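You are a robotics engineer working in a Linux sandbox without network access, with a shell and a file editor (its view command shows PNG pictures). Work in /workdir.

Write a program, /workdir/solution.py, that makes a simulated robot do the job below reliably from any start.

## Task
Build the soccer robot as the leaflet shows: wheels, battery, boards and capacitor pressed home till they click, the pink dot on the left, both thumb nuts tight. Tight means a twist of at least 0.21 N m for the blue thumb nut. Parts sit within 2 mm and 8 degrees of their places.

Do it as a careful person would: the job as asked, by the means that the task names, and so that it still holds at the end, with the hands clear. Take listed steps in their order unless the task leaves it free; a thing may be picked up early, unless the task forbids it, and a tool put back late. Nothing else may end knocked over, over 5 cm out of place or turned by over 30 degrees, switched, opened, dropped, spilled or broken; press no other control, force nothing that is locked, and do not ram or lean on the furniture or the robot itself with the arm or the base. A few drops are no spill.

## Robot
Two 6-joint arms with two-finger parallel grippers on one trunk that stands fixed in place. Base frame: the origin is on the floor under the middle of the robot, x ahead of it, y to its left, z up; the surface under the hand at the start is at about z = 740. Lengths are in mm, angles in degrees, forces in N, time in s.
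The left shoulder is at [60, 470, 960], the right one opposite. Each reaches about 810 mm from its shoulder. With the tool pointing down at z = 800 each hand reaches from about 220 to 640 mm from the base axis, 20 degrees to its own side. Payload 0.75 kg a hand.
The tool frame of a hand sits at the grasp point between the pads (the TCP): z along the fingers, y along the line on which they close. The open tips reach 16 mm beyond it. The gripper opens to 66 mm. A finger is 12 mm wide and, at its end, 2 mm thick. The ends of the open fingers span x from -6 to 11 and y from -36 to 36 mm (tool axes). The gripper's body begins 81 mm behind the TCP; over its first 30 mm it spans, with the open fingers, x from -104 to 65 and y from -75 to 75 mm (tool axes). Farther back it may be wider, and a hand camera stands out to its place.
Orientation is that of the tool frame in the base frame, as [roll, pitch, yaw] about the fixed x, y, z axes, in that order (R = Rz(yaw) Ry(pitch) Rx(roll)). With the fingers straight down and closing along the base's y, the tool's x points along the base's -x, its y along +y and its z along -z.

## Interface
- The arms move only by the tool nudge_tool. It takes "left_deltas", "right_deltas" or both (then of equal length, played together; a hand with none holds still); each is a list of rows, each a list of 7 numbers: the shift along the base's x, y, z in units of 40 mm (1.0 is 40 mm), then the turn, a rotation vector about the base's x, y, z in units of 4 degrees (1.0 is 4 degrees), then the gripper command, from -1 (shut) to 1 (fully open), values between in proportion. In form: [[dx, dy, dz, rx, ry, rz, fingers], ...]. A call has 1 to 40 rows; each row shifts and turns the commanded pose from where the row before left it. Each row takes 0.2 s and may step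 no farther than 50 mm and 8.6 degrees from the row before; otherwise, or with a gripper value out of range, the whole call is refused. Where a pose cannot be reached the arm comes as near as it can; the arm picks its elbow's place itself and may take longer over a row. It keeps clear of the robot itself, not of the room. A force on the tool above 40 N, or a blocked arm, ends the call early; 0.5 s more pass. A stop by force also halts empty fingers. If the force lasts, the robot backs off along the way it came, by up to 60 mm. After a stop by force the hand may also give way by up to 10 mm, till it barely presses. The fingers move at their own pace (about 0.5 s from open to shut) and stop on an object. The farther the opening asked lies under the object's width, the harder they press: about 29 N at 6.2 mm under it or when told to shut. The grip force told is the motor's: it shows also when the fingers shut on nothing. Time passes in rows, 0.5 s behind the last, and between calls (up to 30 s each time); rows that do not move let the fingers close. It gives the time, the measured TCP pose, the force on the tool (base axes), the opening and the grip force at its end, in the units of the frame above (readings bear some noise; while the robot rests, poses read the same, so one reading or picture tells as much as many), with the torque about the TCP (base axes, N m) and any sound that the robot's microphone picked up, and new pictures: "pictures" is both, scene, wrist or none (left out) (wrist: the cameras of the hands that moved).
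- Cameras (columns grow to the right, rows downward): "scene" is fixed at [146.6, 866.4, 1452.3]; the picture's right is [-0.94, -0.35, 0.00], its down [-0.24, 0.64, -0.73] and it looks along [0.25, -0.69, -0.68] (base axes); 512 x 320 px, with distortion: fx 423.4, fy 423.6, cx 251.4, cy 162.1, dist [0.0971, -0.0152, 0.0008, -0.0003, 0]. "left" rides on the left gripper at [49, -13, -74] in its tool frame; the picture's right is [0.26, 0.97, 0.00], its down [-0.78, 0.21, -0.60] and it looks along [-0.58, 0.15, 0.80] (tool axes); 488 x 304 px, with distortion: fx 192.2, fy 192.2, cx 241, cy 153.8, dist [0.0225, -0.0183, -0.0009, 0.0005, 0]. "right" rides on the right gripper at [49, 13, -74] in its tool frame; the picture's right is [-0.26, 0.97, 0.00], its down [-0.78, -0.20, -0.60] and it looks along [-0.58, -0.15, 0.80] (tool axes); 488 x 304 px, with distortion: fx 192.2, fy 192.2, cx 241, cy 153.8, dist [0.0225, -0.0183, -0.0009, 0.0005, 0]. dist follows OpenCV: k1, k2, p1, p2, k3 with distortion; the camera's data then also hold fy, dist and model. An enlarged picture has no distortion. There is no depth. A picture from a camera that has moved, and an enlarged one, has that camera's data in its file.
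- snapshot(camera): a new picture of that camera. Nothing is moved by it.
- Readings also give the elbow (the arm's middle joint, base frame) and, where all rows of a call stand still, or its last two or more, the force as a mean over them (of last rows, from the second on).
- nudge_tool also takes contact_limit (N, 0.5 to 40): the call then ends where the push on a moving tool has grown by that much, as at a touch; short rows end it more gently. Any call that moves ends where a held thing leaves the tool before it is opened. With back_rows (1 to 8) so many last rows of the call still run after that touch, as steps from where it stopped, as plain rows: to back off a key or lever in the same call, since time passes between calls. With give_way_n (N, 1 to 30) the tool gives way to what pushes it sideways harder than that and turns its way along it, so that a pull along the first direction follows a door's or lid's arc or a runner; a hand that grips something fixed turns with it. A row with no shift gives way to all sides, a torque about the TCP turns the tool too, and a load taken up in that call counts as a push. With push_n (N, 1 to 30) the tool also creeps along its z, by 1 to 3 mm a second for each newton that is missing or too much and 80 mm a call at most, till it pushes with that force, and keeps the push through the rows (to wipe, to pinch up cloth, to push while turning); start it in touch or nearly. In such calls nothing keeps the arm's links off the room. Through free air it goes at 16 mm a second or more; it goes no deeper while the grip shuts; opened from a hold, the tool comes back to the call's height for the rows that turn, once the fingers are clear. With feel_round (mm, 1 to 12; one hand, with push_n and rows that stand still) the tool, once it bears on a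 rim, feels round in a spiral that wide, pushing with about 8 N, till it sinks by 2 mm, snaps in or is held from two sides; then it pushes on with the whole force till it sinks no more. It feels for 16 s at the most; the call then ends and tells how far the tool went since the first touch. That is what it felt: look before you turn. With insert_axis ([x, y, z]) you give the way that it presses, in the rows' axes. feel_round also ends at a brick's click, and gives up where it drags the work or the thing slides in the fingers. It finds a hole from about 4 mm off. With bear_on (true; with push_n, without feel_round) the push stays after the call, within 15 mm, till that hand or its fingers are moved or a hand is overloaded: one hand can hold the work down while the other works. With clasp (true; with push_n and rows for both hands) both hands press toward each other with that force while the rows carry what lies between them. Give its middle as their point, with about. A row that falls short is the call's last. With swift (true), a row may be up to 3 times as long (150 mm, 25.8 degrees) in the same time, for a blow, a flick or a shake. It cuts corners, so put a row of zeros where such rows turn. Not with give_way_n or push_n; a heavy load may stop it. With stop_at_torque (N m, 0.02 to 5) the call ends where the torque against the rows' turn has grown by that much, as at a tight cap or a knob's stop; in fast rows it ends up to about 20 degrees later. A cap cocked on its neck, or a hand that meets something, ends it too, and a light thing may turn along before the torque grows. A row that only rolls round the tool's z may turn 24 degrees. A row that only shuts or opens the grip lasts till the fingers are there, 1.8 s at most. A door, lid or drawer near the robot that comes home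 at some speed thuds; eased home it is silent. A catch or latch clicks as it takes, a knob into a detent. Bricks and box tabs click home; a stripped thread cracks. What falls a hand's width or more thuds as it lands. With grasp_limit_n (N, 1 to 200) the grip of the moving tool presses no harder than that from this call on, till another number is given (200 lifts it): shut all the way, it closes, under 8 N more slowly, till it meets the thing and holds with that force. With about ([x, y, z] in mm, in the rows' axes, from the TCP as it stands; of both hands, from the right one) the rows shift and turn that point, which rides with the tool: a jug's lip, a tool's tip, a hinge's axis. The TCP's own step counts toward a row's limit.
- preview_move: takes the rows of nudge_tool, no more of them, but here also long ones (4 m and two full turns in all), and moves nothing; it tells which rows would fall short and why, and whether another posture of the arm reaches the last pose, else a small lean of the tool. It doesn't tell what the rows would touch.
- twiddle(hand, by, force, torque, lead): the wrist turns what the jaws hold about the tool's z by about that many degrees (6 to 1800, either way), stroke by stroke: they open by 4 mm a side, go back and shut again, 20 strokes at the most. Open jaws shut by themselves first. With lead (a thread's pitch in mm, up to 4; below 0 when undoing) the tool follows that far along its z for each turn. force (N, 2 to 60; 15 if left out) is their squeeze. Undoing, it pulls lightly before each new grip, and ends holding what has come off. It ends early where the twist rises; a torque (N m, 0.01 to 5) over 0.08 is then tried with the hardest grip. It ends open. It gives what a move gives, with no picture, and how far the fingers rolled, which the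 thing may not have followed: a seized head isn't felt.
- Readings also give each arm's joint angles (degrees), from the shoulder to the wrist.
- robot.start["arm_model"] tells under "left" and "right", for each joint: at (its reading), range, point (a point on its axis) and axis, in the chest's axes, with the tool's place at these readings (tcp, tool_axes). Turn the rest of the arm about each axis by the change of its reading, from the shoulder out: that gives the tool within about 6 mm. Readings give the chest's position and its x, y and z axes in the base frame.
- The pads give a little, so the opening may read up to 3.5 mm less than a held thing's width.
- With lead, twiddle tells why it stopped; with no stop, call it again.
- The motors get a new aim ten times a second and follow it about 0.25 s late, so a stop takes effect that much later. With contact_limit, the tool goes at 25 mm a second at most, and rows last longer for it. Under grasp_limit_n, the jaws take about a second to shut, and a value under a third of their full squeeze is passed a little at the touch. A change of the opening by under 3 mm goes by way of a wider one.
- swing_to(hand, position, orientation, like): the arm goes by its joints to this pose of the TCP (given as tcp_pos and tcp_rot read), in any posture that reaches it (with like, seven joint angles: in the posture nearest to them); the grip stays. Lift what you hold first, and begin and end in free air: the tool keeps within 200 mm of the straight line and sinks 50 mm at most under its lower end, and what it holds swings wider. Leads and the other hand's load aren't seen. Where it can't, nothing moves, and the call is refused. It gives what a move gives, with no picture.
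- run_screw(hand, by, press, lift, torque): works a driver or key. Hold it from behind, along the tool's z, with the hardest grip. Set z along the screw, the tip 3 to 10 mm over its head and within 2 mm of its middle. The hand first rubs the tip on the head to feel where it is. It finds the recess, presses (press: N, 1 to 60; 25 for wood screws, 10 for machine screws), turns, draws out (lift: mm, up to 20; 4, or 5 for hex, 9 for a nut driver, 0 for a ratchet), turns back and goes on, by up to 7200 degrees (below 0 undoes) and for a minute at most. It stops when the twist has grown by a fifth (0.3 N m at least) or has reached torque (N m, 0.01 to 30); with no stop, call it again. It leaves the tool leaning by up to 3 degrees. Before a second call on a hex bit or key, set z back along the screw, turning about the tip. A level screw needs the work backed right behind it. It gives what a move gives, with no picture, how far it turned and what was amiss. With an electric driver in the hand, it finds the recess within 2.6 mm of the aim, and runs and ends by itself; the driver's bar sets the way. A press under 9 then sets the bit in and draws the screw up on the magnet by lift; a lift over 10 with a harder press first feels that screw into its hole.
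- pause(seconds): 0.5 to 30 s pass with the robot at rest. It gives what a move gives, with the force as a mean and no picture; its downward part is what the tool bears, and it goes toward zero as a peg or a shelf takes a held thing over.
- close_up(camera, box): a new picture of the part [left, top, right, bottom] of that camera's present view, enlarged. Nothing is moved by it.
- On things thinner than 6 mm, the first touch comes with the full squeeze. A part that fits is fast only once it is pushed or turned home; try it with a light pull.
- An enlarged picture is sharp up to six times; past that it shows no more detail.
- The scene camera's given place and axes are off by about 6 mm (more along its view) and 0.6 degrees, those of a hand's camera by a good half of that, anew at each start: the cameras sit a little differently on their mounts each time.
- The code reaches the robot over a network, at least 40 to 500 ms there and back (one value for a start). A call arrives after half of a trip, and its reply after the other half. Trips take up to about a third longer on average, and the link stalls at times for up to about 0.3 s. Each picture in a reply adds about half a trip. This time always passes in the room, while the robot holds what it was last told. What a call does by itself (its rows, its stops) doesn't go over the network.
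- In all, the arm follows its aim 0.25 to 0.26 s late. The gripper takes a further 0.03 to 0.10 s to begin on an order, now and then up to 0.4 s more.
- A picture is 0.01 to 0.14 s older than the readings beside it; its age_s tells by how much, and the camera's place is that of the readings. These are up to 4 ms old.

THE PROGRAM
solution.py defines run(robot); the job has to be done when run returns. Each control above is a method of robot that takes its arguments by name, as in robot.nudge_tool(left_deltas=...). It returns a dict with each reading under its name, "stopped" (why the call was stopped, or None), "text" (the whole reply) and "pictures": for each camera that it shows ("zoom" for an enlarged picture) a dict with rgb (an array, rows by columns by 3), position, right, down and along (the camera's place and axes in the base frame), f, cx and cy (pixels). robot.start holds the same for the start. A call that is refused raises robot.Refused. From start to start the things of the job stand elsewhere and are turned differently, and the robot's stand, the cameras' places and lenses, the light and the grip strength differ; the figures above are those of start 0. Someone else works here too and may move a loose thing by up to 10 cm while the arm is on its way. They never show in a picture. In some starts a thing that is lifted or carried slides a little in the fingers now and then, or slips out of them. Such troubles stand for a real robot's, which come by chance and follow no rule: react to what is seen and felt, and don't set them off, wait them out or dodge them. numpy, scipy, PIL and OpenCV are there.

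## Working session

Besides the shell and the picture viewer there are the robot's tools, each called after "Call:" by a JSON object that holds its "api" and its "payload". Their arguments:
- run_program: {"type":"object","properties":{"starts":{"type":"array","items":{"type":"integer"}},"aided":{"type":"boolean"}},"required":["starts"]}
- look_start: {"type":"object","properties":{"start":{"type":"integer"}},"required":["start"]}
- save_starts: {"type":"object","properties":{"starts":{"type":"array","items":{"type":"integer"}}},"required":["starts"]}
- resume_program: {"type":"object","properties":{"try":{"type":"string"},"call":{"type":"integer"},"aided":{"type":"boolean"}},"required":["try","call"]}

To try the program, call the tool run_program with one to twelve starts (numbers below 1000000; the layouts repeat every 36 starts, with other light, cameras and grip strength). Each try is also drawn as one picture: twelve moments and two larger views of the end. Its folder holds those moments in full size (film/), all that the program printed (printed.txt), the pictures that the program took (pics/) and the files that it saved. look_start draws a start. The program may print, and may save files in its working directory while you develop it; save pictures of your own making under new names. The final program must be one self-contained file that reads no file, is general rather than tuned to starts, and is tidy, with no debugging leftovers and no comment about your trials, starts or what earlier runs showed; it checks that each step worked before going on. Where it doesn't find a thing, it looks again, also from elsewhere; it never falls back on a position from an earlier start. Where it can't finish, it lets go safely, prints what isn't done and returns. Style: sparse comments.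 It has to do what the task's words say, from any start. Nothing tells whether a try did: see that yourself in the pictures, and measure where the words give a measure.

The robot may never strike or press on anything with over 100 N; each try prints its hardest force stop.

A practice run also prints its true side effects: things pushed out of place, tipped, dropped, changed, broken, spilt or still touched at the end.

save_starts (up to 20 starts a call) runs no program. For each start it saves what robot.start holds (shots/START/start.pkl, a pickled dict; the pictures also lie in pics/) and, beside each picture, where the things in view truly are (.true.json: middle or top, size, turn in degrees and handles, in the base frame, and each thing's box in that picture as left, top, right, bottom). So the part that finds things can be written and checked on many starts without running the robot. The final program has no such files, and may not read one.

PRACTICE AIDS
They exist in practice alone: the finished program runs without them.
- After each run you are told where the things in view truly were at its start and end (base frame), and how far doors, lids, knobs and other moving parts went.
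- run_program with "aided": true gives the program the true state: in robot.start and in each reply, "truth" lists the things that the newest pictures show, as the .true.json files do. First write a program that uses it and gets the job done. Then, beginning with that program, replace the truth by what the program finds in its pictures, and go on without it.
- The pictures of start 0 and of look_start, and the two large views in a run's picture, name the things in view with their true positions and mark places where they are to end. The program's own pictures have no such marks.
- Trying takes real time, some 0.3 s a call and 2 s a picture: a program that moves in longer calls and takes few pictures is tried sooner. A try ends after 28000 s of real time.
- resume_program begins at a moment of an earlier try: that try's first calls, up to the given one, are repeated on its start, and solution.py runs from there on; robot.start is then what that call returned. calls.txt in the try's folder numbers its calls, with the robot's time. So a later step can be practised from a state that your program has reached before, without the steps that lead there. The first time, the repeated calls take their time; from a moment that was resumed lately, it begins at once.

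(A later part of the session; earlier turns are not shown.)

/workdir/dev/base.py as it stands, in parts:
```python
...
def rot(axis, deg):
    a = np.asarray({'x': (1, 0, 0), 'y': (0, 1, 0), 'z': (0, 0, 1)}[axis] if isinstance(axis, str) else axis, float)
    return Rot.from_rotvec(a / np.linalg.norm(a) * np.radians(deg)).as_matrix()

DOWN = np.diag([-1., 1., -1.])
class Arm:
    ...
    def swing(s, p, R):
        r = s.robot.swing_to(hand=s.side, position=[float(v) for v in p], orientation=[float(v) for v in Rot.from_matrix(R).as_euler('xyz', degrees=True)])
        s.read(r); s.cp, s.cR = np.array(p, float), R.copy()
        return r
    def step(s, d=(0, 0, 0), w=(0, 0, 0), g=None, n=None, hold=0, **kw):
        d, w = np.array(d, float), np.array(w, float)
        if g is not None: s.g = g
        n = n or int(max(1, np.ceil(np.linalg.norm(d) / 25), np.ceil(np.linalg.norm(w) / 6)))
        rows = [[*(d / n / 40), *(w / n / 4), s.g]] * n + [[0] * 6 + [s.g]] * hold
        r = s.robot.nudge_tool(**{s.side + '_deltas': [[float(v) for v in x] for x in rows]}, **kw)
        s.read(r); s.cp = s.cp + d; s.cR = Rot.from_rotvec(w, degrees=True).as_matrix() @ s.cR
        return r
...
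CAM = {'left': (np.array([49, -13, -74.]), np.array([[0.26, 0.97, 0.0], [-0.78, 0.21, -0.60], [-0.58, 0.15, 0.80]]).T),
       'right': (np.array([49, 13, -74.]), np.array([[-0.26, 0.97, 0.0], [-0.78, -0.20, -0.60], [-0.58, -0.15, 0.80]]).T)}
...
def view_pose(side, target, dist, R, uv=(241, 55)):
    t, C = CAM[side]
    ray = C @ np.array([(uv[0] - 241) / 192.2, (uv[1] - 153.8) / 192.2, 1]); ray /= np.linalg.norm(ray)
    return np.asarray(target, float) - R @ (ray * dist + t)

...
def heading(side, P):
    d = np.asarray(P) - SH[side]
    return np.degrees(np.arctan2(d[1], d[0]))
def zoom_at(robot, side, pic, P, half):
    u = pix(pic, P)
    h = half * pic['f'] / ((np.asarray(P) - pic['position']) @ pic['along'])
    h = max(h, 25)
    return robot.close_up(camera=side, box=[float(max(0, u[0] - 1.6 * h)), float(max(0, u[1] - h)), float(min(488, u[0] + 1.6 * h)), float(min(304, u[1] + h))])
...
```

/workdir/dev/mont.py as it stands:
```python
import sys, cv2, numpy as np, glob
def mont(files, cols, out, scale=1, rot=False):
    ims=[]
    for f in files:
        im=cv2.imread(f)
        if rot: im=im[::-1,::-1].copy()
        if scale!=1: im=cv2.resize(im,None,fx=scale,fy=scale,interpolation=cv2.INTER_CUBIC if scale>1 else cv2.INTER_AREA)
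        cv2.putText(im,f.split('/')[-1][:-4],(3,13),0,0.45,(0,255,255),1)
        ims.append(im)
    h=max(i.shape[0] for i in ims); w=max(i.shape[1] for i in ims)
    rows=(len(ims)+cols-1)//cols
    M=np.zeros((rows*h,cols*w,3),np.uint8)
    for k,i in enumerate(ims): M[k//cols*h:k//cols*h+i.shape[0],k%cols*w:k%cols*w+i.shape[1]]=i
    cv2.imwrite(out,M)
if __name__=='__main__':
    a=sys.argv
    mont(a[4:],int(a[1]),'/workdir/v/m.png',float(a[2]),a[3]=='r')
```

Call:
{"api": "run_program", "payload": {"starts": [0], "aided": true}}

```text
start 0: the program ran to its end; ended at 75 s after 41 calls; force stops 0; side effects: none; picture: runs/007_start0/film.png
truly, at the start (base frame, mm): gear motor middle [363.0, 320.0, 774.0], turned -22.0 degrees; gear motor middle [266.0, 408.0, 774.0], turned 68.0 degrees; gear motor middle [402.0, 493.0, 774.0], turned 175.0 degrees; gear motor middle [614.0, 193.0, 774.0], turned 171.0 degrees; kicker solenoid middle [538.0, 191.0, 752.0], turned -128.0 degrees; green circuit deck middle [533.0, -185.0, 766.0], turned -90.0 degrees; black marker bar middle [312.0, -214.0, 756.0], turned -91.0 degrees; white spacer middle [324.0, 0.0, 760.0], turned 126.0 degrees; white spacer middle [312.0, -97.0, 760.0], turned -149.0 degrees; yellow robot wheel middle [316.0, 101.0, 748.0], turned 0.0 degrees; yellow robot wheel middle [303.0, 208.0, 748.0], turned -36.0 degrees; yellow robot wheel middle [334.0, 429.0, 748.0], turned -77.0 degrees; yellow robot wheel middle [602.0, 338.0, 748.0], turned 90.0 degrees; orange battery middle [592.0, -374.0, 753.0], turned -86.0 degrees; red driver board middle [394.0, -153.0, 768.0], turned -90.0 degrees; blue control board middle [394.0, -229.0, 768.0], turned -90.0 degrees
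truly, at the end (base frame, mm): gear motor middle [363.0, 320.0, 774.0], turned -22.0 degrees; gear motor middle [266.0, 408.0, 774.0], turned 68.0 degrees; gear motor middle [402.0, 493.0, 774.0], turned 175.0 degrees; gear motor middle [614.0, 193.0, 774.0], turned 171.0 degrees; kicker solenoid middle [538.0, 191.0, 752.0], turned -128.0 degrees; green circuit deck middle [533.0, -185.0, 766.0], turned -90.0 degrees; black marker bar middle [312.0, -214.0, 756.0], turned -91.0 degrees; white spacer middle [324.0, 0.0, 760.0], turned 126.0 degrees; white spacer middle [312.0, -97.0, 760.0], turned -149.0 degrees; yellow robot wheel middle [316.0, 101.0, 748.0], turned 0.0 degrees; yellow robot wheel middle [303.0, 208.0, 748.0], turned -36.0 degrees; yellow robot wheel middle [334.0, 429.0, 748.0], turned -77.0 degrees; yellow robot wheel middle [602.0, 338.0, 748.0], turned 90.0 degrees; orange battery middle [592.0, -374.0, 753.0], turned -86.0 degrees; red driver board middle [394.0, -153.0, 768.0], turned -90.0 degrees; blue control board middle [394.0, -229.0, 768.0], turned -90.0 degrees
0, 766.0], [164.0, 148.0, 20.0]), ('black marker bar', [312.0, -214.0, 756.0], [164.0, 44.0, 8.0]), ('white spacer', [324.0, 0.0, 760.0], [18.0, 18.0, 40.0]), ('white spacer', [312.0, -97.0, 760.0], [18.0, 18.0, 40.0]), ('orange battery', [592.0, -374.0, 753.0], [75.0, 32.0, 26.0]), ('red driver board', [394.0, -153.0, 768.0], [48.0, 8.0, 48.0]), ('blue control board', [394.0, -229.0, 768.0], [36.0, 8.0, 48.0])]
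bat [('kicker solenoid', [538.0, 191.0, 752.0], [52.0, 52.0, 24.0]), ('green circuit deck', [533.0, -185.0, 766.0], [164.0, 148.0, 20.0]), ('black marker bar', [312.0, -214.0, 756.0], [164.0, 44.0, 8.0]), ('white spacer', [324.0, 0.0, 760.0], [18.0, 18.0, 40.0]), ('white spacer', [312.0, -97.0, 760.0], [18.0, 18.0, 40.0]), ('orange battery', [592.0, -374.0, 753.0], [75.0, 32.0, 26.0]), ('red driver board', [394.0, -153.0, 768.0], [48.0, 8.0, 48.0]), ('blue control board', [394.0, -229.0, 768.0], [36.0, 8.0, 48.0])]
bat [('kicker solenoid', [538.0, 191.0, 752.0], [52.0, 52.0, 24.0]), ('green circuit deck', [533.0, -185.0, 766.0], [164.0, 148.0, 20.0]), ('black marker bar', [312.0, -214.0, 756.0], [164.0, 44.0, 8.0]), ('white spacer', [324.0, 0.0, 760.0], [18.0, 18.0, 40.0]), ('white spacer', [312.0, -97.0, 760.0], [18.0, 18.0, 40.0]), ('orange battery', [592.0, -374.0, 753.0], [75.0, 32.0, 26.0]), ('red driver board', [394.0, -153.0, 768.0], [48.0, 8.0, 48.0]), ('blue control board', [394.0, -229.0, 768.0], [36.0, 8.0, 48.0])]
cap [('kicker solenoid', [538.0, 191.0, 752.0], [52.0, 52.0, 24.0]), ('green circuit deck', [533.0, -185.0, 766.0], [164.0, 148.0, 20.0]), ('black marker bar', [312.0, -214.0, 756.0], [164.0, 44.0, 8.0]), ('white spacer', [324.0, 0.0, 760.0], [18.0, 18.0, 40.0]), ('white spacer', [312.0, -97.0, 760.0], [18.0, 18.0, 40.0]), ('orange battery', [592.0, -374.0, 753.0], [75.0, 32.0, 26.0]), ('red driver board', [394.0, -153.0, 768.0], [48.0, 8.0, 48.0]), ('blue control board', [394.0, -229.0, 768.0], [36.0, 8.0, 48.0])]
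cap [('kicker solenoid', [538.0, 191.0, 752.0], [52.0, 52.0, 24.0]), ('green circuit deck', [533.0, -185.0, 766.0], [164.0, 148.0, 20.0]), ('black marker bar', [312.0, -214.0, 756.0], [164.0, 44.0, 8.0]), ('white spacer', [324.0, 0.0, 760.0], [18.0, 18.0, 40.0]), ('white spacer', [312.0, -97.0, 760.0], [18.0, 18.0, 40.0]), ('orange battery', [592.0, -374.0, 753.0], [75.0, 32.0, 26.0]), ('red driver board', [394.0, -153.0, 768.0], [48.0, 8.0, 48.0]), ('blue control board', [394.0, -229.0, 768.0], [36.0, 8.0, 48.0])]
```

```bash
cd /workdir; D=$(ls -d runs/* | tail -1); python3 dev/mont.py 4 1 r $(ls $D/pics/*.png | grep -v 000_); grep -o "('[a-z ]*', [^)]*)" $D/printed.txt | sort | uniq | grep -v -e board -e spacer -e deck
```

```text
('black marker bar', [312.0, -214.0, 756.0], [164.0, 44.0, 8.0])
('kicker solenoid', [538.0, 191.0, 752.0], [52.0, 52.0, 24.0])
('orange battery', [592.0, -374.0, 753.0], [75.0, 32.0, 26.0])
```

View /workdir/v/m.png

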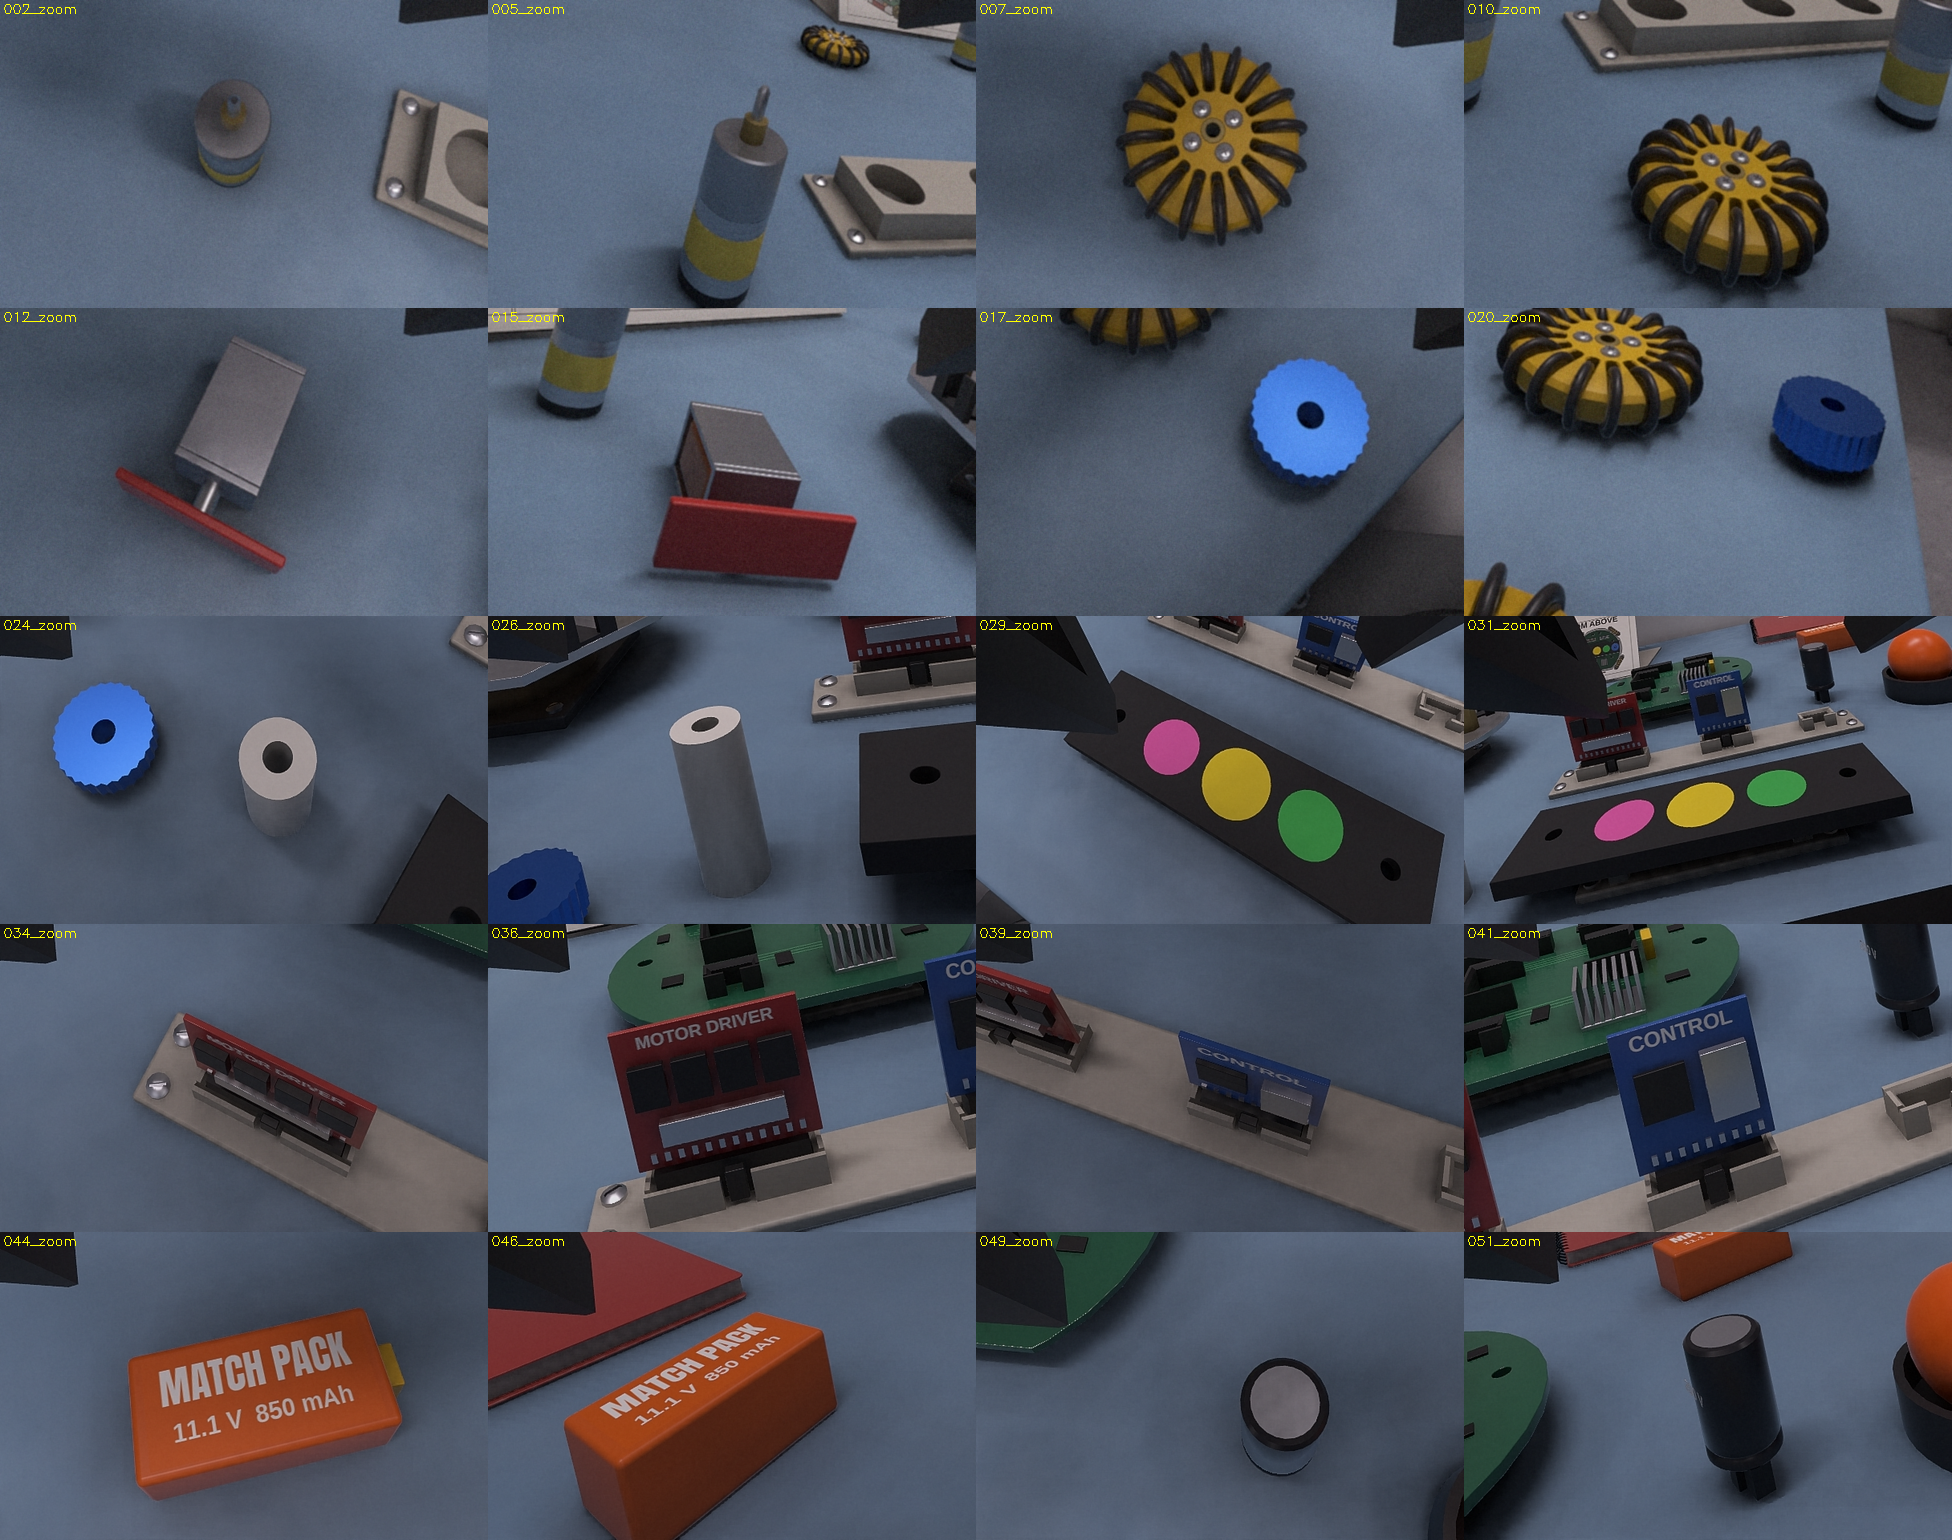

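```bash
cd /workdir; cat > dev/t1.py <<'EOF'
def shoot(robot, arm, c, half, yaw, tilt, spin, d, uv=(241, 55), zmin=880):
    R = rot('z', heading(arm.side, c) + yaw) @ rot('y', -tilt) @ DOWN @ rot('z', spin)
    p = view_pose(arm.side, c, d, R, uv) + [0, 0, 8]
    p[2] = max(p[2], zmin)
    try:
        arm.swing(p, R)
    except robot.Refused as e:
        print(c, yaw, tilt, spin, e); return
    pic = dict(f=192.2, cx=241, cy=153.8)
    t, C = CAM[arm.side]
    pic['position'] = arm.p + arm.R @ t
    pic['right'], pic['down'], pic['along'] = (arm.R @ C).T
    r = zoom_at(robot, arm.side, pic, c, half)
    LOG.append(dict(side=arm.side, q=arm.q, p=arm.p, R=arm.R, pic=r['pictures']['zoom'], c=c))
LOG = []
def run(robot):
    L, A = Arm(robot, 'left'), Arm(robot, 'right')
    red = [t for t in robot.start['truth'] if t['name'].startswith('red')][0]['centre']
    off = np.array(red) - [394, -153, 768]
    L.swing([330, 450, 1050], DOWN)
    c = np.array([455, 0, 775]) + off
    dk = np.array([533, -185, 766]) + off
    for yaw, tilt, spin in ((0, 5, 0), (40, 35, 0), (-40, 35, 0), (60, 15, 40), (0, 20, 140), (0, 20, -140), (0, 25, 80), (0, 25, -80)):
        shoot(robot, A, dk, 85, yaw, tilt, spin, 260)
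    for yaw, tilt, spin in ((0, 20, 0), (30, 40, 0), (-30, 40, 0), (0, 25, 150), (0, 25, -150), (0, 25, 80), (0, 25, -80)):
        shoot(robot, A, c, 95, yaw, tilt, spin, 280, zmin=930)
    A.swing([330, -450, 1050], DOWN)
    for yaw, tilt, spin in ((0, 20, 0), (30, 40, 0), (-30, 40, 0), (0, 25, 150), (0, 25, -150), (0, 25, 80), (0, 25, -80)):
        shoot(robot, L, c, 95, yaw, tilt, spin, 280, zmin=930)
    pickle.dump(LOG, open('log.pkl', 'wb'))
    L.swing([400, 150, 950], rot('z', -40) @ rot('y', -20) @ DOWN)
    np.set_printoptions(precision=1, suppress=True)
    for d in ([0, 0, 0], [1, 0, 0], [1, 0, 0], [1, 0, 0], [1, 0, 0], [2, 0, 0], [4, 0, 0], [-1, 0, 0], [-1, 0, 0], [-2, 0, 0], [-2, 0, 0], [-4, 0, 0], [0, 2, 0], [0, 2, 0], [0, 4, 0], [0, -2, 0], [0, -2, 0], [0, -4, 0], [0, 0, 2], [0, 0, 2], [0, 0, 4], [0, 0, 4], [0, 0, -2], [0, 0, -2], [0, 0, -4], [0, 0, -4]):
        r = L.step(d)
        print(d, r['clock'], L.p - L.cp, L.p, Rot.from_matrix(L.R @ L.cR.T).as_rotvec(degrees=True), L.F, L.q)
EOF
cat dev/base.py dev/t1.py > solution.py
```

```text
(no output)
```

Call:
{"api": "run_program", "payload": {"starts": [0,13], "aided": true}}

```text
start 0: the program ran to its end; ended at 117 s after 73 calls; force stops 0; side effects: none; picture: runs/008_start0/film.png
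truly, at the start (base frame, mm): gear motor middle [363.0, 320.0, 774.0], turned -22.0 degrees; gear motor middle [266.0, 408.0, 774.0], turned 68.0 degrees; gear motor middle [402.0, 493.0, 774.0], turned 175.0 degrees; gear motor middle [614.0, 193.0, 774.0], turned 171.0 degrees; kicker solenoid middle [538.0, 191.0, 752.0], turned -128.0 degrees; green circuit deck middle [533.0, -185.0, 766.0], turned -90.0 degrees; black marker bar middle [312.0, -214.0, 756.0], turned -91.0 degrees; white spacer middle [324.0, 0.0, 760.0], turned 126.0 degrees; white spacer middle [312.0, -97.0, 760.0], turned -149.0 degrees; yellow robot wheel middle [316.0, 101.0, 748.0], turned 0.0 degrees; yellow robot wheel middle [303.0, 208.0, 748.0], turned -36.0 degrees; yellow robot wheel middle [334.0, 429.0, 748.0], turned -77.0 degrees; yellow robot wheel middle [602.0, 338.0, 748.0], turned 90.0 degrees; orange battery middle [592.0, -374.0, 753.0], turned -86.0 degrees; red driver board middle [394.0, -153.0, 768.0], turned -90.0 degrees; blue control board middle [394.0, -229.0, 768.0], turned -90.0 degrees
truly, at the end (base frame, mm): gear motor middle [363.0, 320.0, 774.0], turned -22.0 degrees; gear motor middle [266.0, 408.0, 774.0], turned 68.0 degrees; gear motor middle [402.0, 493.0, 774.0], turned 175.0 degrees; gear motor middle [614.0, 193.0, 774.0], turned 171.0 degrees; kicker solenoid middle [538.0, 191.0, 752.0], turned -128.0 degrees; green circuit deck middle [533.0, -185.0, 766.0], turned -90.0 degrees; black marker bar middle [312.0, -214.0, 756.0], turned -91.0 degrees; white spacer middle [324.0, 0.0, 760.0], turned 126.0 degrees; white spacer middle [312.0, -97.0, 760.0], turned -149.0 degrees; yellow robot wheel middle [316.0, 101.0, 748.0], turned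 0.0 degrees; yellow robot wheel middle [303.0, 208.0, 748.0], turned -36.0 degrees; yellow robot wheel middle [334.0, 429.0, 748.0], turned -77.0 degrees; yellow robot wheel middle [602.0, 338.0, 748.0], turned 90.0 degrees; orange battery middle [592.0, -374.0, 753.0], turned -86.0 degrees; red driver board middle [394.0, -153.0, 768.0], turned -90.0 degrees; blue control board middle [394.0, -229.0, 768.0], turned -90.0 degrees
.1  1.2 -0.1] [-3.7  4.8 -2. ] [43.  13.5  0.  97.8 -1.3 50.4  3.5]
[-1, 0, 0] 96.5 [ -2.4   2.1 -10.3] [406.6 152.1 939.7] [ 1.1  1.2 -0.1] [-3.2  3.3 -1.5] [43.  13.5  0.  97.8 -1.3 50.4  3.5]
[-1, 0, 0] 97.6 [ -1.3   2.  -10.2] [406.7 152.  939.8] [ 1.1  1.2 -0.1] [-1.6  1.1  0. ] [43.  13.5  0.  97.7 -1.3 50.4  3.5]
[-2, 0, 0] 98.7 [  0.    1.2 -10.1] [406.  151.2 939.9] [ 1.1  1.2 -0.1] [ 4.  -3.2  1.6] [43.1 13.5  0.  97.7 -1.3 50.4  3.6]
[-2, 0, 0] 99.9 [  0.    1.2 -12.2] [404.  151.2 937.8] [ 1.2  1.3 -0.1] [ 4.9 -5.2  1.4] [43.3 13.5  0.  98.1 -1.4 50.4  3.8]
[-4, 0, 0] 101.0 [  0.4   2.2 -16.3] [400.4 152.2 933.7] [ 1.6  1.8 -0.2] [ 7.2 -5.5 -0.7] [43.6 13.5  0.  98.8 -1.5 50.2  4.1]
[0, 2, 0] 102.1 [ -0.7   1.  -18. ] [399.3 153.  932. ] [ 1.7  1.9 -0.2] [ 8.3 -7.5 -0.6] [43.6 13.4  0.  99.1 -1.5 50.1  4.1]
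[0, 2, 0] 103.3 [ -1.3   0.6 -18.4] [398.7 154.6 931.6] [ 1.8  2.  -0.1] [ 8.2 -7.3 -0.2] [43.5 13.3  0.  99.5 -1.5 50.   4.1]
[0, 4, 0] 104.4 [ -1.1  -0.5 -17.7] [398.9 157.5 932.3] [ 1.9  1.9 -0. ] [ 7.5 -7.   0. ] [43.2 12.9  0.  99.9 -1.4 50.   3.7]
[0, -2, 0] 105.5 [ -1.7   2.3 -17.9] [398.3 158.3 932.1] [ 1.9  1.9 -0. ] [ 4.4 -3.8 -2. ] [ 43.1  12.8   0.  100.1  -1.4  49.9   3.7]
[0, -2, 0] 106.7 [ -2.6   3.3 -17.6] [397.4 157.3 932.4] [ 1.7  1.9 -0.2] [ 1.1 -0.5 -2.5] [ 43.3  12.7   0.  100.1  -1.4  49.9   3.8]
[0, -4, 0] 107.8 [ -1.6   3.5 -14.1] [398.4 153.5 935.9] [ 1.4  1.5 -0.2] [-2.   3.7 -3. ] [43.6 12.7  0.  99.5 -1.5 50.   4.1]
[0, 0, 2] 108.9 [ -1.9   3.6 -15.7] [398.1 153.6 936.3] [ 1.5  1.6 -0.2] [-2.2  2.7 -3.4] [43.6 12.7  0.  99.4 -1.5 50.3  4.2]
[0, 0, 2] 110.0 [ -2.1   3.2 -16.6] [397.9 153.2 937.4] [ 1.6  1.7 -0.2] [-2.   1.4 -4. ] [43.7 12.7  0.  99.2 -1.5 50.6  4.2]
[0, 0, 4] 111.2 [ -2.5   3.7 -19.2] [397.5 153.7 938.8] [ 1.7  1.9 -0.2] [-0.9  1.2 -4.6] [43.7 12.7  0.  98.9 -1.5 51.1  4.2]
[0, 0, 4] 112.3 [ -2.5   3.4 -20.7] [397.5 153.4 941.3] [ 1.9  2.  -0.1] [-0.9  0.4 -4.6] [43.7 12.7  0.  98.3 -1.5 51.9  4.2]
[0, 0, -2] 113.4 [ -2.3   3.3 -18.1] [397.7 153.3 941.9] [ 1.9  2.  -0.1] [ 0.9  1.  -3.7] [43.7 12.6  0.  98.3 -1.5 52.   4.2]
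[0, 0, -2] 114.6 [ -1.6   2.4 -15.5] [398.4 152.4 942.5] [ 1.6  1.8 -0.2] [ 3.7 -3.4 -0.8] [43.7 12.6  0.  98.2 -1.5 51.6  4.2]
[0, 0, -4] 115.7 [  0.2   1.  -11.2] [400.2 151.  942.8] [ 1.2  1.2 -0.2] [ 4.6 -4.2  2.2] [43.7 12.6  0.  98.4 -1.5 50.9  4.2]
[0, 0, -4] 116.8 [-0.5  1.5 -9.7] [399.5 151.5 940.3] [ 1.1  1.2 -0.2] [ 4.5 -3.   2.2] [43.7 12.6  0.  98.9 -1.5 50.2  4.3]

start 13: the program ran to its end; ended at 120 s after 73 calls; force stops 0; side effects: none; picture: runs/008_start13/film.png
truly, at the start (base frame, mm): gear motor middle [306.0, 194.0, 774.0], turned -44.0 degrees; gear motor middle [386.0, 513.0, 774.0], turned -142.0 degrees; gear motor middle [624.0, 460.0, 774.0], turned -77.0 degrees; gear motor middle [612.0, 113.0, 774.0], turned 17.0 degrees; kicker solenoid middle [514.0, 274.0, 752.0], turned -91.0 degrees; green circuit deck middle [533.0, -135.0, 766.0], turned -90.0 degrees; black marker bar middle [308.0, -162.0, 756.0], turned -87.0 degrees; white spacer middle [329.0, 114.0, 760.0], turned 175.0 degrees; white spacer middle [431.0, -31.0, 760.0], turned 0.0 degrees; yellow robot wheel middle [274.0, 267.0, 748.0], turned -176.0 degrees; yellow robot wheel middle [355.0, 291.0, 748.0], turned -82.0 degrees; yellow robot wheel middle [325.0, 397.0, 748.0], turned -31.0 degrees; yellow robot wheel middle [559.0, 444.0, 748.0], turned 15.0 degrees; orange battery middle [538.0, -351.0, 753.0], turned -166.0 degrees; red driver board middle [394.0, -103.0, 768.0], turned -90.0 degrees; blue control board middle [394.0, -179.0, 768.0], turned -90.0 degrees
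truly, at the end (base frame, mm): gear motor middle [306.0, 194.0, 774.0], turned -44.0 degrees; gear motor middle [386.0, 513.0, 774.0], turned -142.0 degrees; gear motor middle [624.0, 460.0, 774.0], turned -77.0 degrees; gear motor middle [612.0, 113.0, 774.0], turned 17.0 degrees; kicker solenoid middle [514.0, 274.0, 752.0], turned -91.0 degrees; green circuit deck middle [533.0, -135.0, 766.0], turned -90.0 degrees; black marker bar middle [308.0, -162.0, 756.0], turned -87.0 degrees; white spacer middle [329.0, 114.0, 760.0], turned 175.0 degrees; white spacer middle [431.0, -31.0, 760.0], turned 0.0 degrees; yellow robot wheel middle [274.0, 267.0, 748.0], turned -176.0 degrees; yellow robot wheel middle [355.0, 291.0, 748.0], turned -82.0 degrees; yellow robot wheel middle [325.0, 397.0, 748.0], turned -31.0 degrees; yellow robot wheel middle [559.0, 444.0, 748.0], turned 15.0 degrees; orange battery middle [538.0, -351.0, 753.0], turned -166.0 degrees; red driver board middle [394.0, -103.0, 768.0], turned -90.0 degrees; blue control board middle [394.0, -179.0, 768.0], turned -90.0 degrees
[405.8 152.  942. ] [0.6 0.6 0.2] [-7.1  7.  -2.1] [43.1 12.9  0.  98.3 -1.5 49.8  4.1]
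[-1, 0, 0] 99.2 [-2.5  1.7 -7.3] [406.5 151.7 942.7] [0.6 0.6 0.2] [-4.7  5.7 -0.9] [43.1 12.9  0.  98.2 -1.5 49.8  4. ]
[-1, 0, 0] 100.3 [-1.4  1.6 -7.2] [406.6 151.6 942.8] [0.6 0.6 0.2] [-1.5  1.6 -0.1] [43.1 12.9  0.  98.1 -1.5 49.9  4. ]
[-2, 0, 0] 101.6 [ 0.3  1.4 -7.3] [406.3 151.4 942.7] [0.6 0.6 0.3] [0.7 0.4 0.2] [43.1 12.9  0.  98.1 -1.5 49.9  4.2]
[-2, 0, 0] 102.8 [ 0.8  0.4 -7.4] [404.8 150.4 942.6] [0.6 0.7 0.4] [ 4.4 -3.7  2. ] [43.4 12.9  0.  98.2 -1.6 49.9  4.5]
[-4, 0, 0] 103.9 [ -0.1   0.8 -12.1] [399.9 150.8 937.9] [1.1 1.2 0.3] [ 5.6 -4.7 -0.1] [43.8 12.9  0.  98.9 -1.7 49.9  4.9]
[0, 2, 0] 105.1 [ -1.3   0.1 -13.9] [398.7 152.1 936.1] [ 1.4  1.3 -0.1] [ 5.7 -6.3  0.1] [43.7 12.9  0.  99.3 -1.7 49.9  4.4]
[0, 2, 0] 106.2 [ -1.7   0.6 -15.9] [398.3 154.6 934.1] [ 1.6  1.6 -0.1] [ 7.3 -7.2  1.3] [43.5 12.9  0.  99.7 -1.6 49.9  4.2]
[0, 4, 0] 107.5 [ -1.4   0.1 -17.9] [398.6 158.1 932.1] [ 1.9  1.8 -0.1] [ 7.7 -8.7  0.9] [ 43.1  12.8   0.  100.1  -1.5  49.7   3.7]
[0, -2, 0] 108.6 [ -1.5   2.8 -18.5] [398.5 158.8 931.5] [ 1.9  1.8 -0.1] [ 4.7 -4.2 -2. ] [ 43.1  12.7   0.  100.3  -1.4  49.7   3.6]
[0, -2, 0] 109.7 [ -2.1   4.  -18.1] [397.9 158.  931.9] [ 1.8  1.9 -0. ] [-0.4  1.2 -3.4] [ 43.2  12.7   0.  100.3  -1.4  49.7   3.8]
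[0, -4, 0] 110.9 [ -2.1   2.7 -14.1] [397.9 152.7 935.9] [ 1.3  1.4 -0.1] [-3.4  4.4 -4. ] [43.7 12.7  0.  99.6 -1.6 49.7  4.5]
[0, 0, 2] 112.0 [ -1.7   1.9 -14.1] [398.3 151.9 937.9] [ 1.2  1.3 -0.1] [-3.4  5.  -3.9] [43.8 12.7  0.  99.3 -1.7 49.9  4.5]
[0, 0, 2] 113.2 [ -1.6   1.8 -15. ] [398.4 151.8 939. ] [ 1.3  1.4 -0.1] [-3.   4.8 -4.5] [43.8 12.7  0.  99.  -1.7 50.4  4.5]
[0, 0, 4] 114.3 [ -2.6   2.6 -18.4] [397.4 152.6 939.6] [ 1.7  1.7 -0. ] [-2.   2.4 -4.8] [43.8 12.7  0.  98.8 -1.7 51.1  4.5]
[0, 0, 4] 115.6 [ -2.1   2.5 -20. ] [397.9 152.5 942. ] [ 1.8  1.8 -0. ] [-1.2  1.  -4.8] [43.8 12.6  0.  98.3 -1.6 51.7  4.5]
[0, 0, -2] 116.7 [ -1.9   2.1 -17. ] [398.1 152.1 943. ] [ 1.8  1.8 -0. ] [ 3.  -3.1 -1.4] [43.8 12.6  0.  98.1 -1.7 51.8  4.5]
[0, 0, -2] 117.9 [ -1.4   1.6 -14.6] [398.6 151.6 943.4] [ 1.6  1.6 -0. ] [ 2.7 -2.4 -0.1] [43.8 12.6  0.  98.1 -1.7 51.6  4.5]
[0, 0, -4] 119.0 [ -1.    0.8 -10.8] [399.  150.8 943.2] [ 1.3  1.4 -0.1] [ 5.9 -4.9  1. ] [43.8 12.6  0.  98.3 -1.7 51.1  4.5]
[0, 0, -4] 120.1 [-0.6  0.8 -8.7] [399.4 150.8 941.3] [ 1.1  1.2 -0.1] [ 5.1 -4.1  2.8] [43.8 12.6  0.  98.8 -1.7 50.3  4.5]
```

```bash
cd /workdir; ls -d runs/*; ls -la --time-style=full-iso runs/008*/ runs/009*/ | grep -e log -e calls -e solution; D=$(ls -d runs/*start0 | tail -1); python3 dev/mont.py 4 1 r $(ls $D/pics/*.png | grep -v 000_); cat $D/printed.txt
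```

```text
runs/002_start1
runs/003_start0
runs/004_start0
runs/005_start0
runs/006_start0
runs/007_start0
runs/008_start0
runs/008_start13
-rw-r--r--  1 agent agent    1440 1970-01-01 00:00:00.000000000 +0000 calls.txt
-rw-r--r--  1 agent agent 9934145 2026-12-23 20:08:33.926651733 +0000 log.pkl
-rw-r--r--  1 agent agent    5206 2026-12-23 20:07:07.154202704 +0000 solution.py
-rw-r--r--  1 agent agent    1443 1970-01-01 00:00:00.000000000 +0000 calls.txt
-rw-r--r--  1 agent agent 9934145 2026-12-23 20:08:41.278651403 +0000 log.pkl
-rw-r--r--  1 agent agent    5206 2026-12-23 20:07:07.813544139 +0000 solution.py
[0, 0, 0] 88.5 [ -1.4   0.3 -18. ] [398.6 150.3 932. ] [1.5 1.8 0.1] [ 6.  -6.4 -2.5] [43.9 13.6  0.  99.  -1.5 49.9  4.7]
[1, 0, 0] 89.7 [ -2.3   0.6 -17.7] [398.7 150.6 932.3] [ 1.5  1.8 -0. ] [ 4.2 -4.6 -2.3] [43.8 13.6  0.  99.  -1.5 49.9  4.6]
[1, 0, 0] 90.8 [ -2.8   1.4 -17.6] [399.2 151.4 932.4] [ 1.6  1.8 -0.1] [ 1.8 -2.7 -3.5] [43.7 13.5  0.  99.  -1.5 50.   4.5]
[1, 0, 0] 91.9 [ -3.7   1.9 -17.4] [399.3 151.9 932.6] [ 1.7  1.9 -0.1] [-0.9  0.1 -3.4] [43.7 13.5  0.  99.  -1.5 50.1  4.4]
[1, 0, 0] 93.1 [ -3.6   1.7 -16.1] [400.4 151.7 933.9] [ 1.6  1.7 -0.1] [-2.1  1.2 -3.7] [43.6 13.5  0.  98.7 -1.5 50.2  4.2]
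[2, 0, 0] 94.2 [ -4.1   1.9 -14.9] [401.9 151.9 935.1] [ 1.4  1.5 -0.1] [-3.8  2.6 -3.6] [43.4 13.5  0.  98.5 -1.5 50.2  4.1]
[4, 0, 0] 95.3 [ -3.8   2.1 -10.6] [406.2 152.1 939.4] [ 1.1  1.2 -0.1] [-3.7  4.8 -2. ] [43.  13.5  0.  97.8 -1.3 50.4  3.5]
[-1, 0, 0] 96.5 [ -2.4   2.1 -10.3] [406.6 152.1 939.7] [ 1.1  1.2 -0.1] [-3.2  3.3 -1.5] [43.  13.5  0.  97.8 -1.3 50.4  3.5]
[-1, 0, 0] 97.6 [ -1.3   2.  -10.2] [406.7 152.  939.8] [ 1.1  1.2 -0.1] [-1.6  1.1  0. ] [43.  13.5  0.  97.7 -1.3 50.4  3.5]
[-2, 0, 0] 98.7 [  0.    1.2 -10.1] [406.  151.2 939.9] [ 1.1  1.2 -0.1] [ 4.  -3.2  1.6] [43.1 13.5  0.  97.7 -1.3 50.4  3.6]
[-2, 0, 0] 99.9 [  0.    1.2 -12.2] [404.  151.2 937.8] [ 1.2  1.3 -0.1] [ 4.9 -5.2  1.4] [43.3 13.5  0.  98.1 -1.4 50.4  3.8]
[-4, 0, 0] 101.0 [  0.4   2.2 -16.3] [400.4 152.2 933.7] [ 1.6  1.8 -0.2] [ 7.2 -5.5 -0.7] [43.6 13.5  0.  98.8 -1.5 50.2  4.1]
[0, 2, 0] 102.1 [ -0.7   1.  -18. ] [399.3 153.  932. ] [ 1.7  1.9 -0.2] [ 8.3 -7.5 -0.6] [43.6 13.4  0.  99.1 -1.5 50.1  4.1]
[0, 2, 0] 103.3 [ -1.3   0.6 -18.4] [398.7 154.6 931.6] [ 1.8  2.  -0.1] [ 8.2 -7.3 -0.2] [43.5 13.3  0.  99.5 -1.5 50.   4.1]
[0, 4, 0] 104.4 [ -1.1  -0.5 -17.7] [398.9 157.5 932.3] [ 1.9  1.9 -0. ] [ 7.5 -7.   0. ] [43.2 12.9  0.  99.9 -1.4 50.   3.7]
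[0, -2, 0] 105.5 [ -1.7   2.3 -17.9] [398.3 158.3 932.1] [ 1.9  1.9 -0. ] [ 4.4 -3.8 -2. ] [ 43.1  12.8   0.  100.1  -1.4  49.9   3.7]
[0, -2, 0] 106.7 [ -2.6   3.3 -17.6] [397.4 157.3 932.4] [ 1.7  1.9 -0.2] [ 1.1 -0.5 -2.5] [ 43.3  12.7   0.  100.1  -1.4  49.9   3.8]
[0, -4, 0] 107.8 [ -1.6   3.5 -14.1] [398.4 153.5 935.9] [ 1.4  1.5 -0.2] [-2.   3.7 -3. ] [43.6 12.7  0.  99.5 -1.5 50.   4.1]
[0, 0, 2] 108.9 [ -1.9   3.6 -15.7] [398.1 153.6 936.3] [ 1.5  1.6 -0.2] [-2.2  2.7 -3.4] [43.6 12.7  0.  99.4 -1.5 50.3  4.2]
[0, 0, 2] 110.0 [ -2.1   3.2 -16.6] [397.9 153.2 937.4] [ 1.6  1.7 -0.2] [-2.   1.4 -4. ] [43.7 12.7  0.  99.2 -1.5 50.6  4.2]
[0, 0, 4] 111.2 [ -2.5   3.7 -19.2] [397.5 153.7 938.8] [ 1.7  1.9 -0.2] [-0.9  1.2 -4.6] [43.7 12.7  0.  98.9 -1.5 51.1  4.2]
[0, 0, 4] 112.3 [ -2.5   3.4 -20.7] [397.5 153.4 941.3] [ 1.9  2.  -0.1] [-0.9  0.4 -4.6] [43.7 12.7  0.  98.3 -1.5 51.9  4.2]
[0, 0, -2] 113.4 [ -2.3   3.3 -18.1] [397.7 153.3 941.9] [ 1.9  2.  -0.1] [ 0.9  1.  -3.7] [43.7 12.6  0.  98.3 -1.5 52.   4.2]
[0, 0, -2] 114.6 [ -1.6   2.4 -15.5] [398.4 152.4 942.5] [ 1.6  1.8 -0.2] [ 3.7 -3.4 -0.8] [43.7 12.6  0.  98.2 -1.5 51.6  4.2]
[0, 0, -4] 115.7 [  0.2   1.  -11.2] [400.2 151.  942.8] [ 1.2  1.2 -0.2] [ 4.6 -4.2  2.2] [43.7 12.6  0.  98.4 -1.5 50.9  4.2]
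[0, 0, -4] 116.8 [-0.5  1.5 -9.7] [399.5 151.5 940.3] [ 1.1  1.2 -0.2] [ 4.5 -3.   2.2] [43.7 12.6  0.  98.9 -1.5 50.2  4.3]ls: cannot access 'runs/009*/': No such file or directory
```

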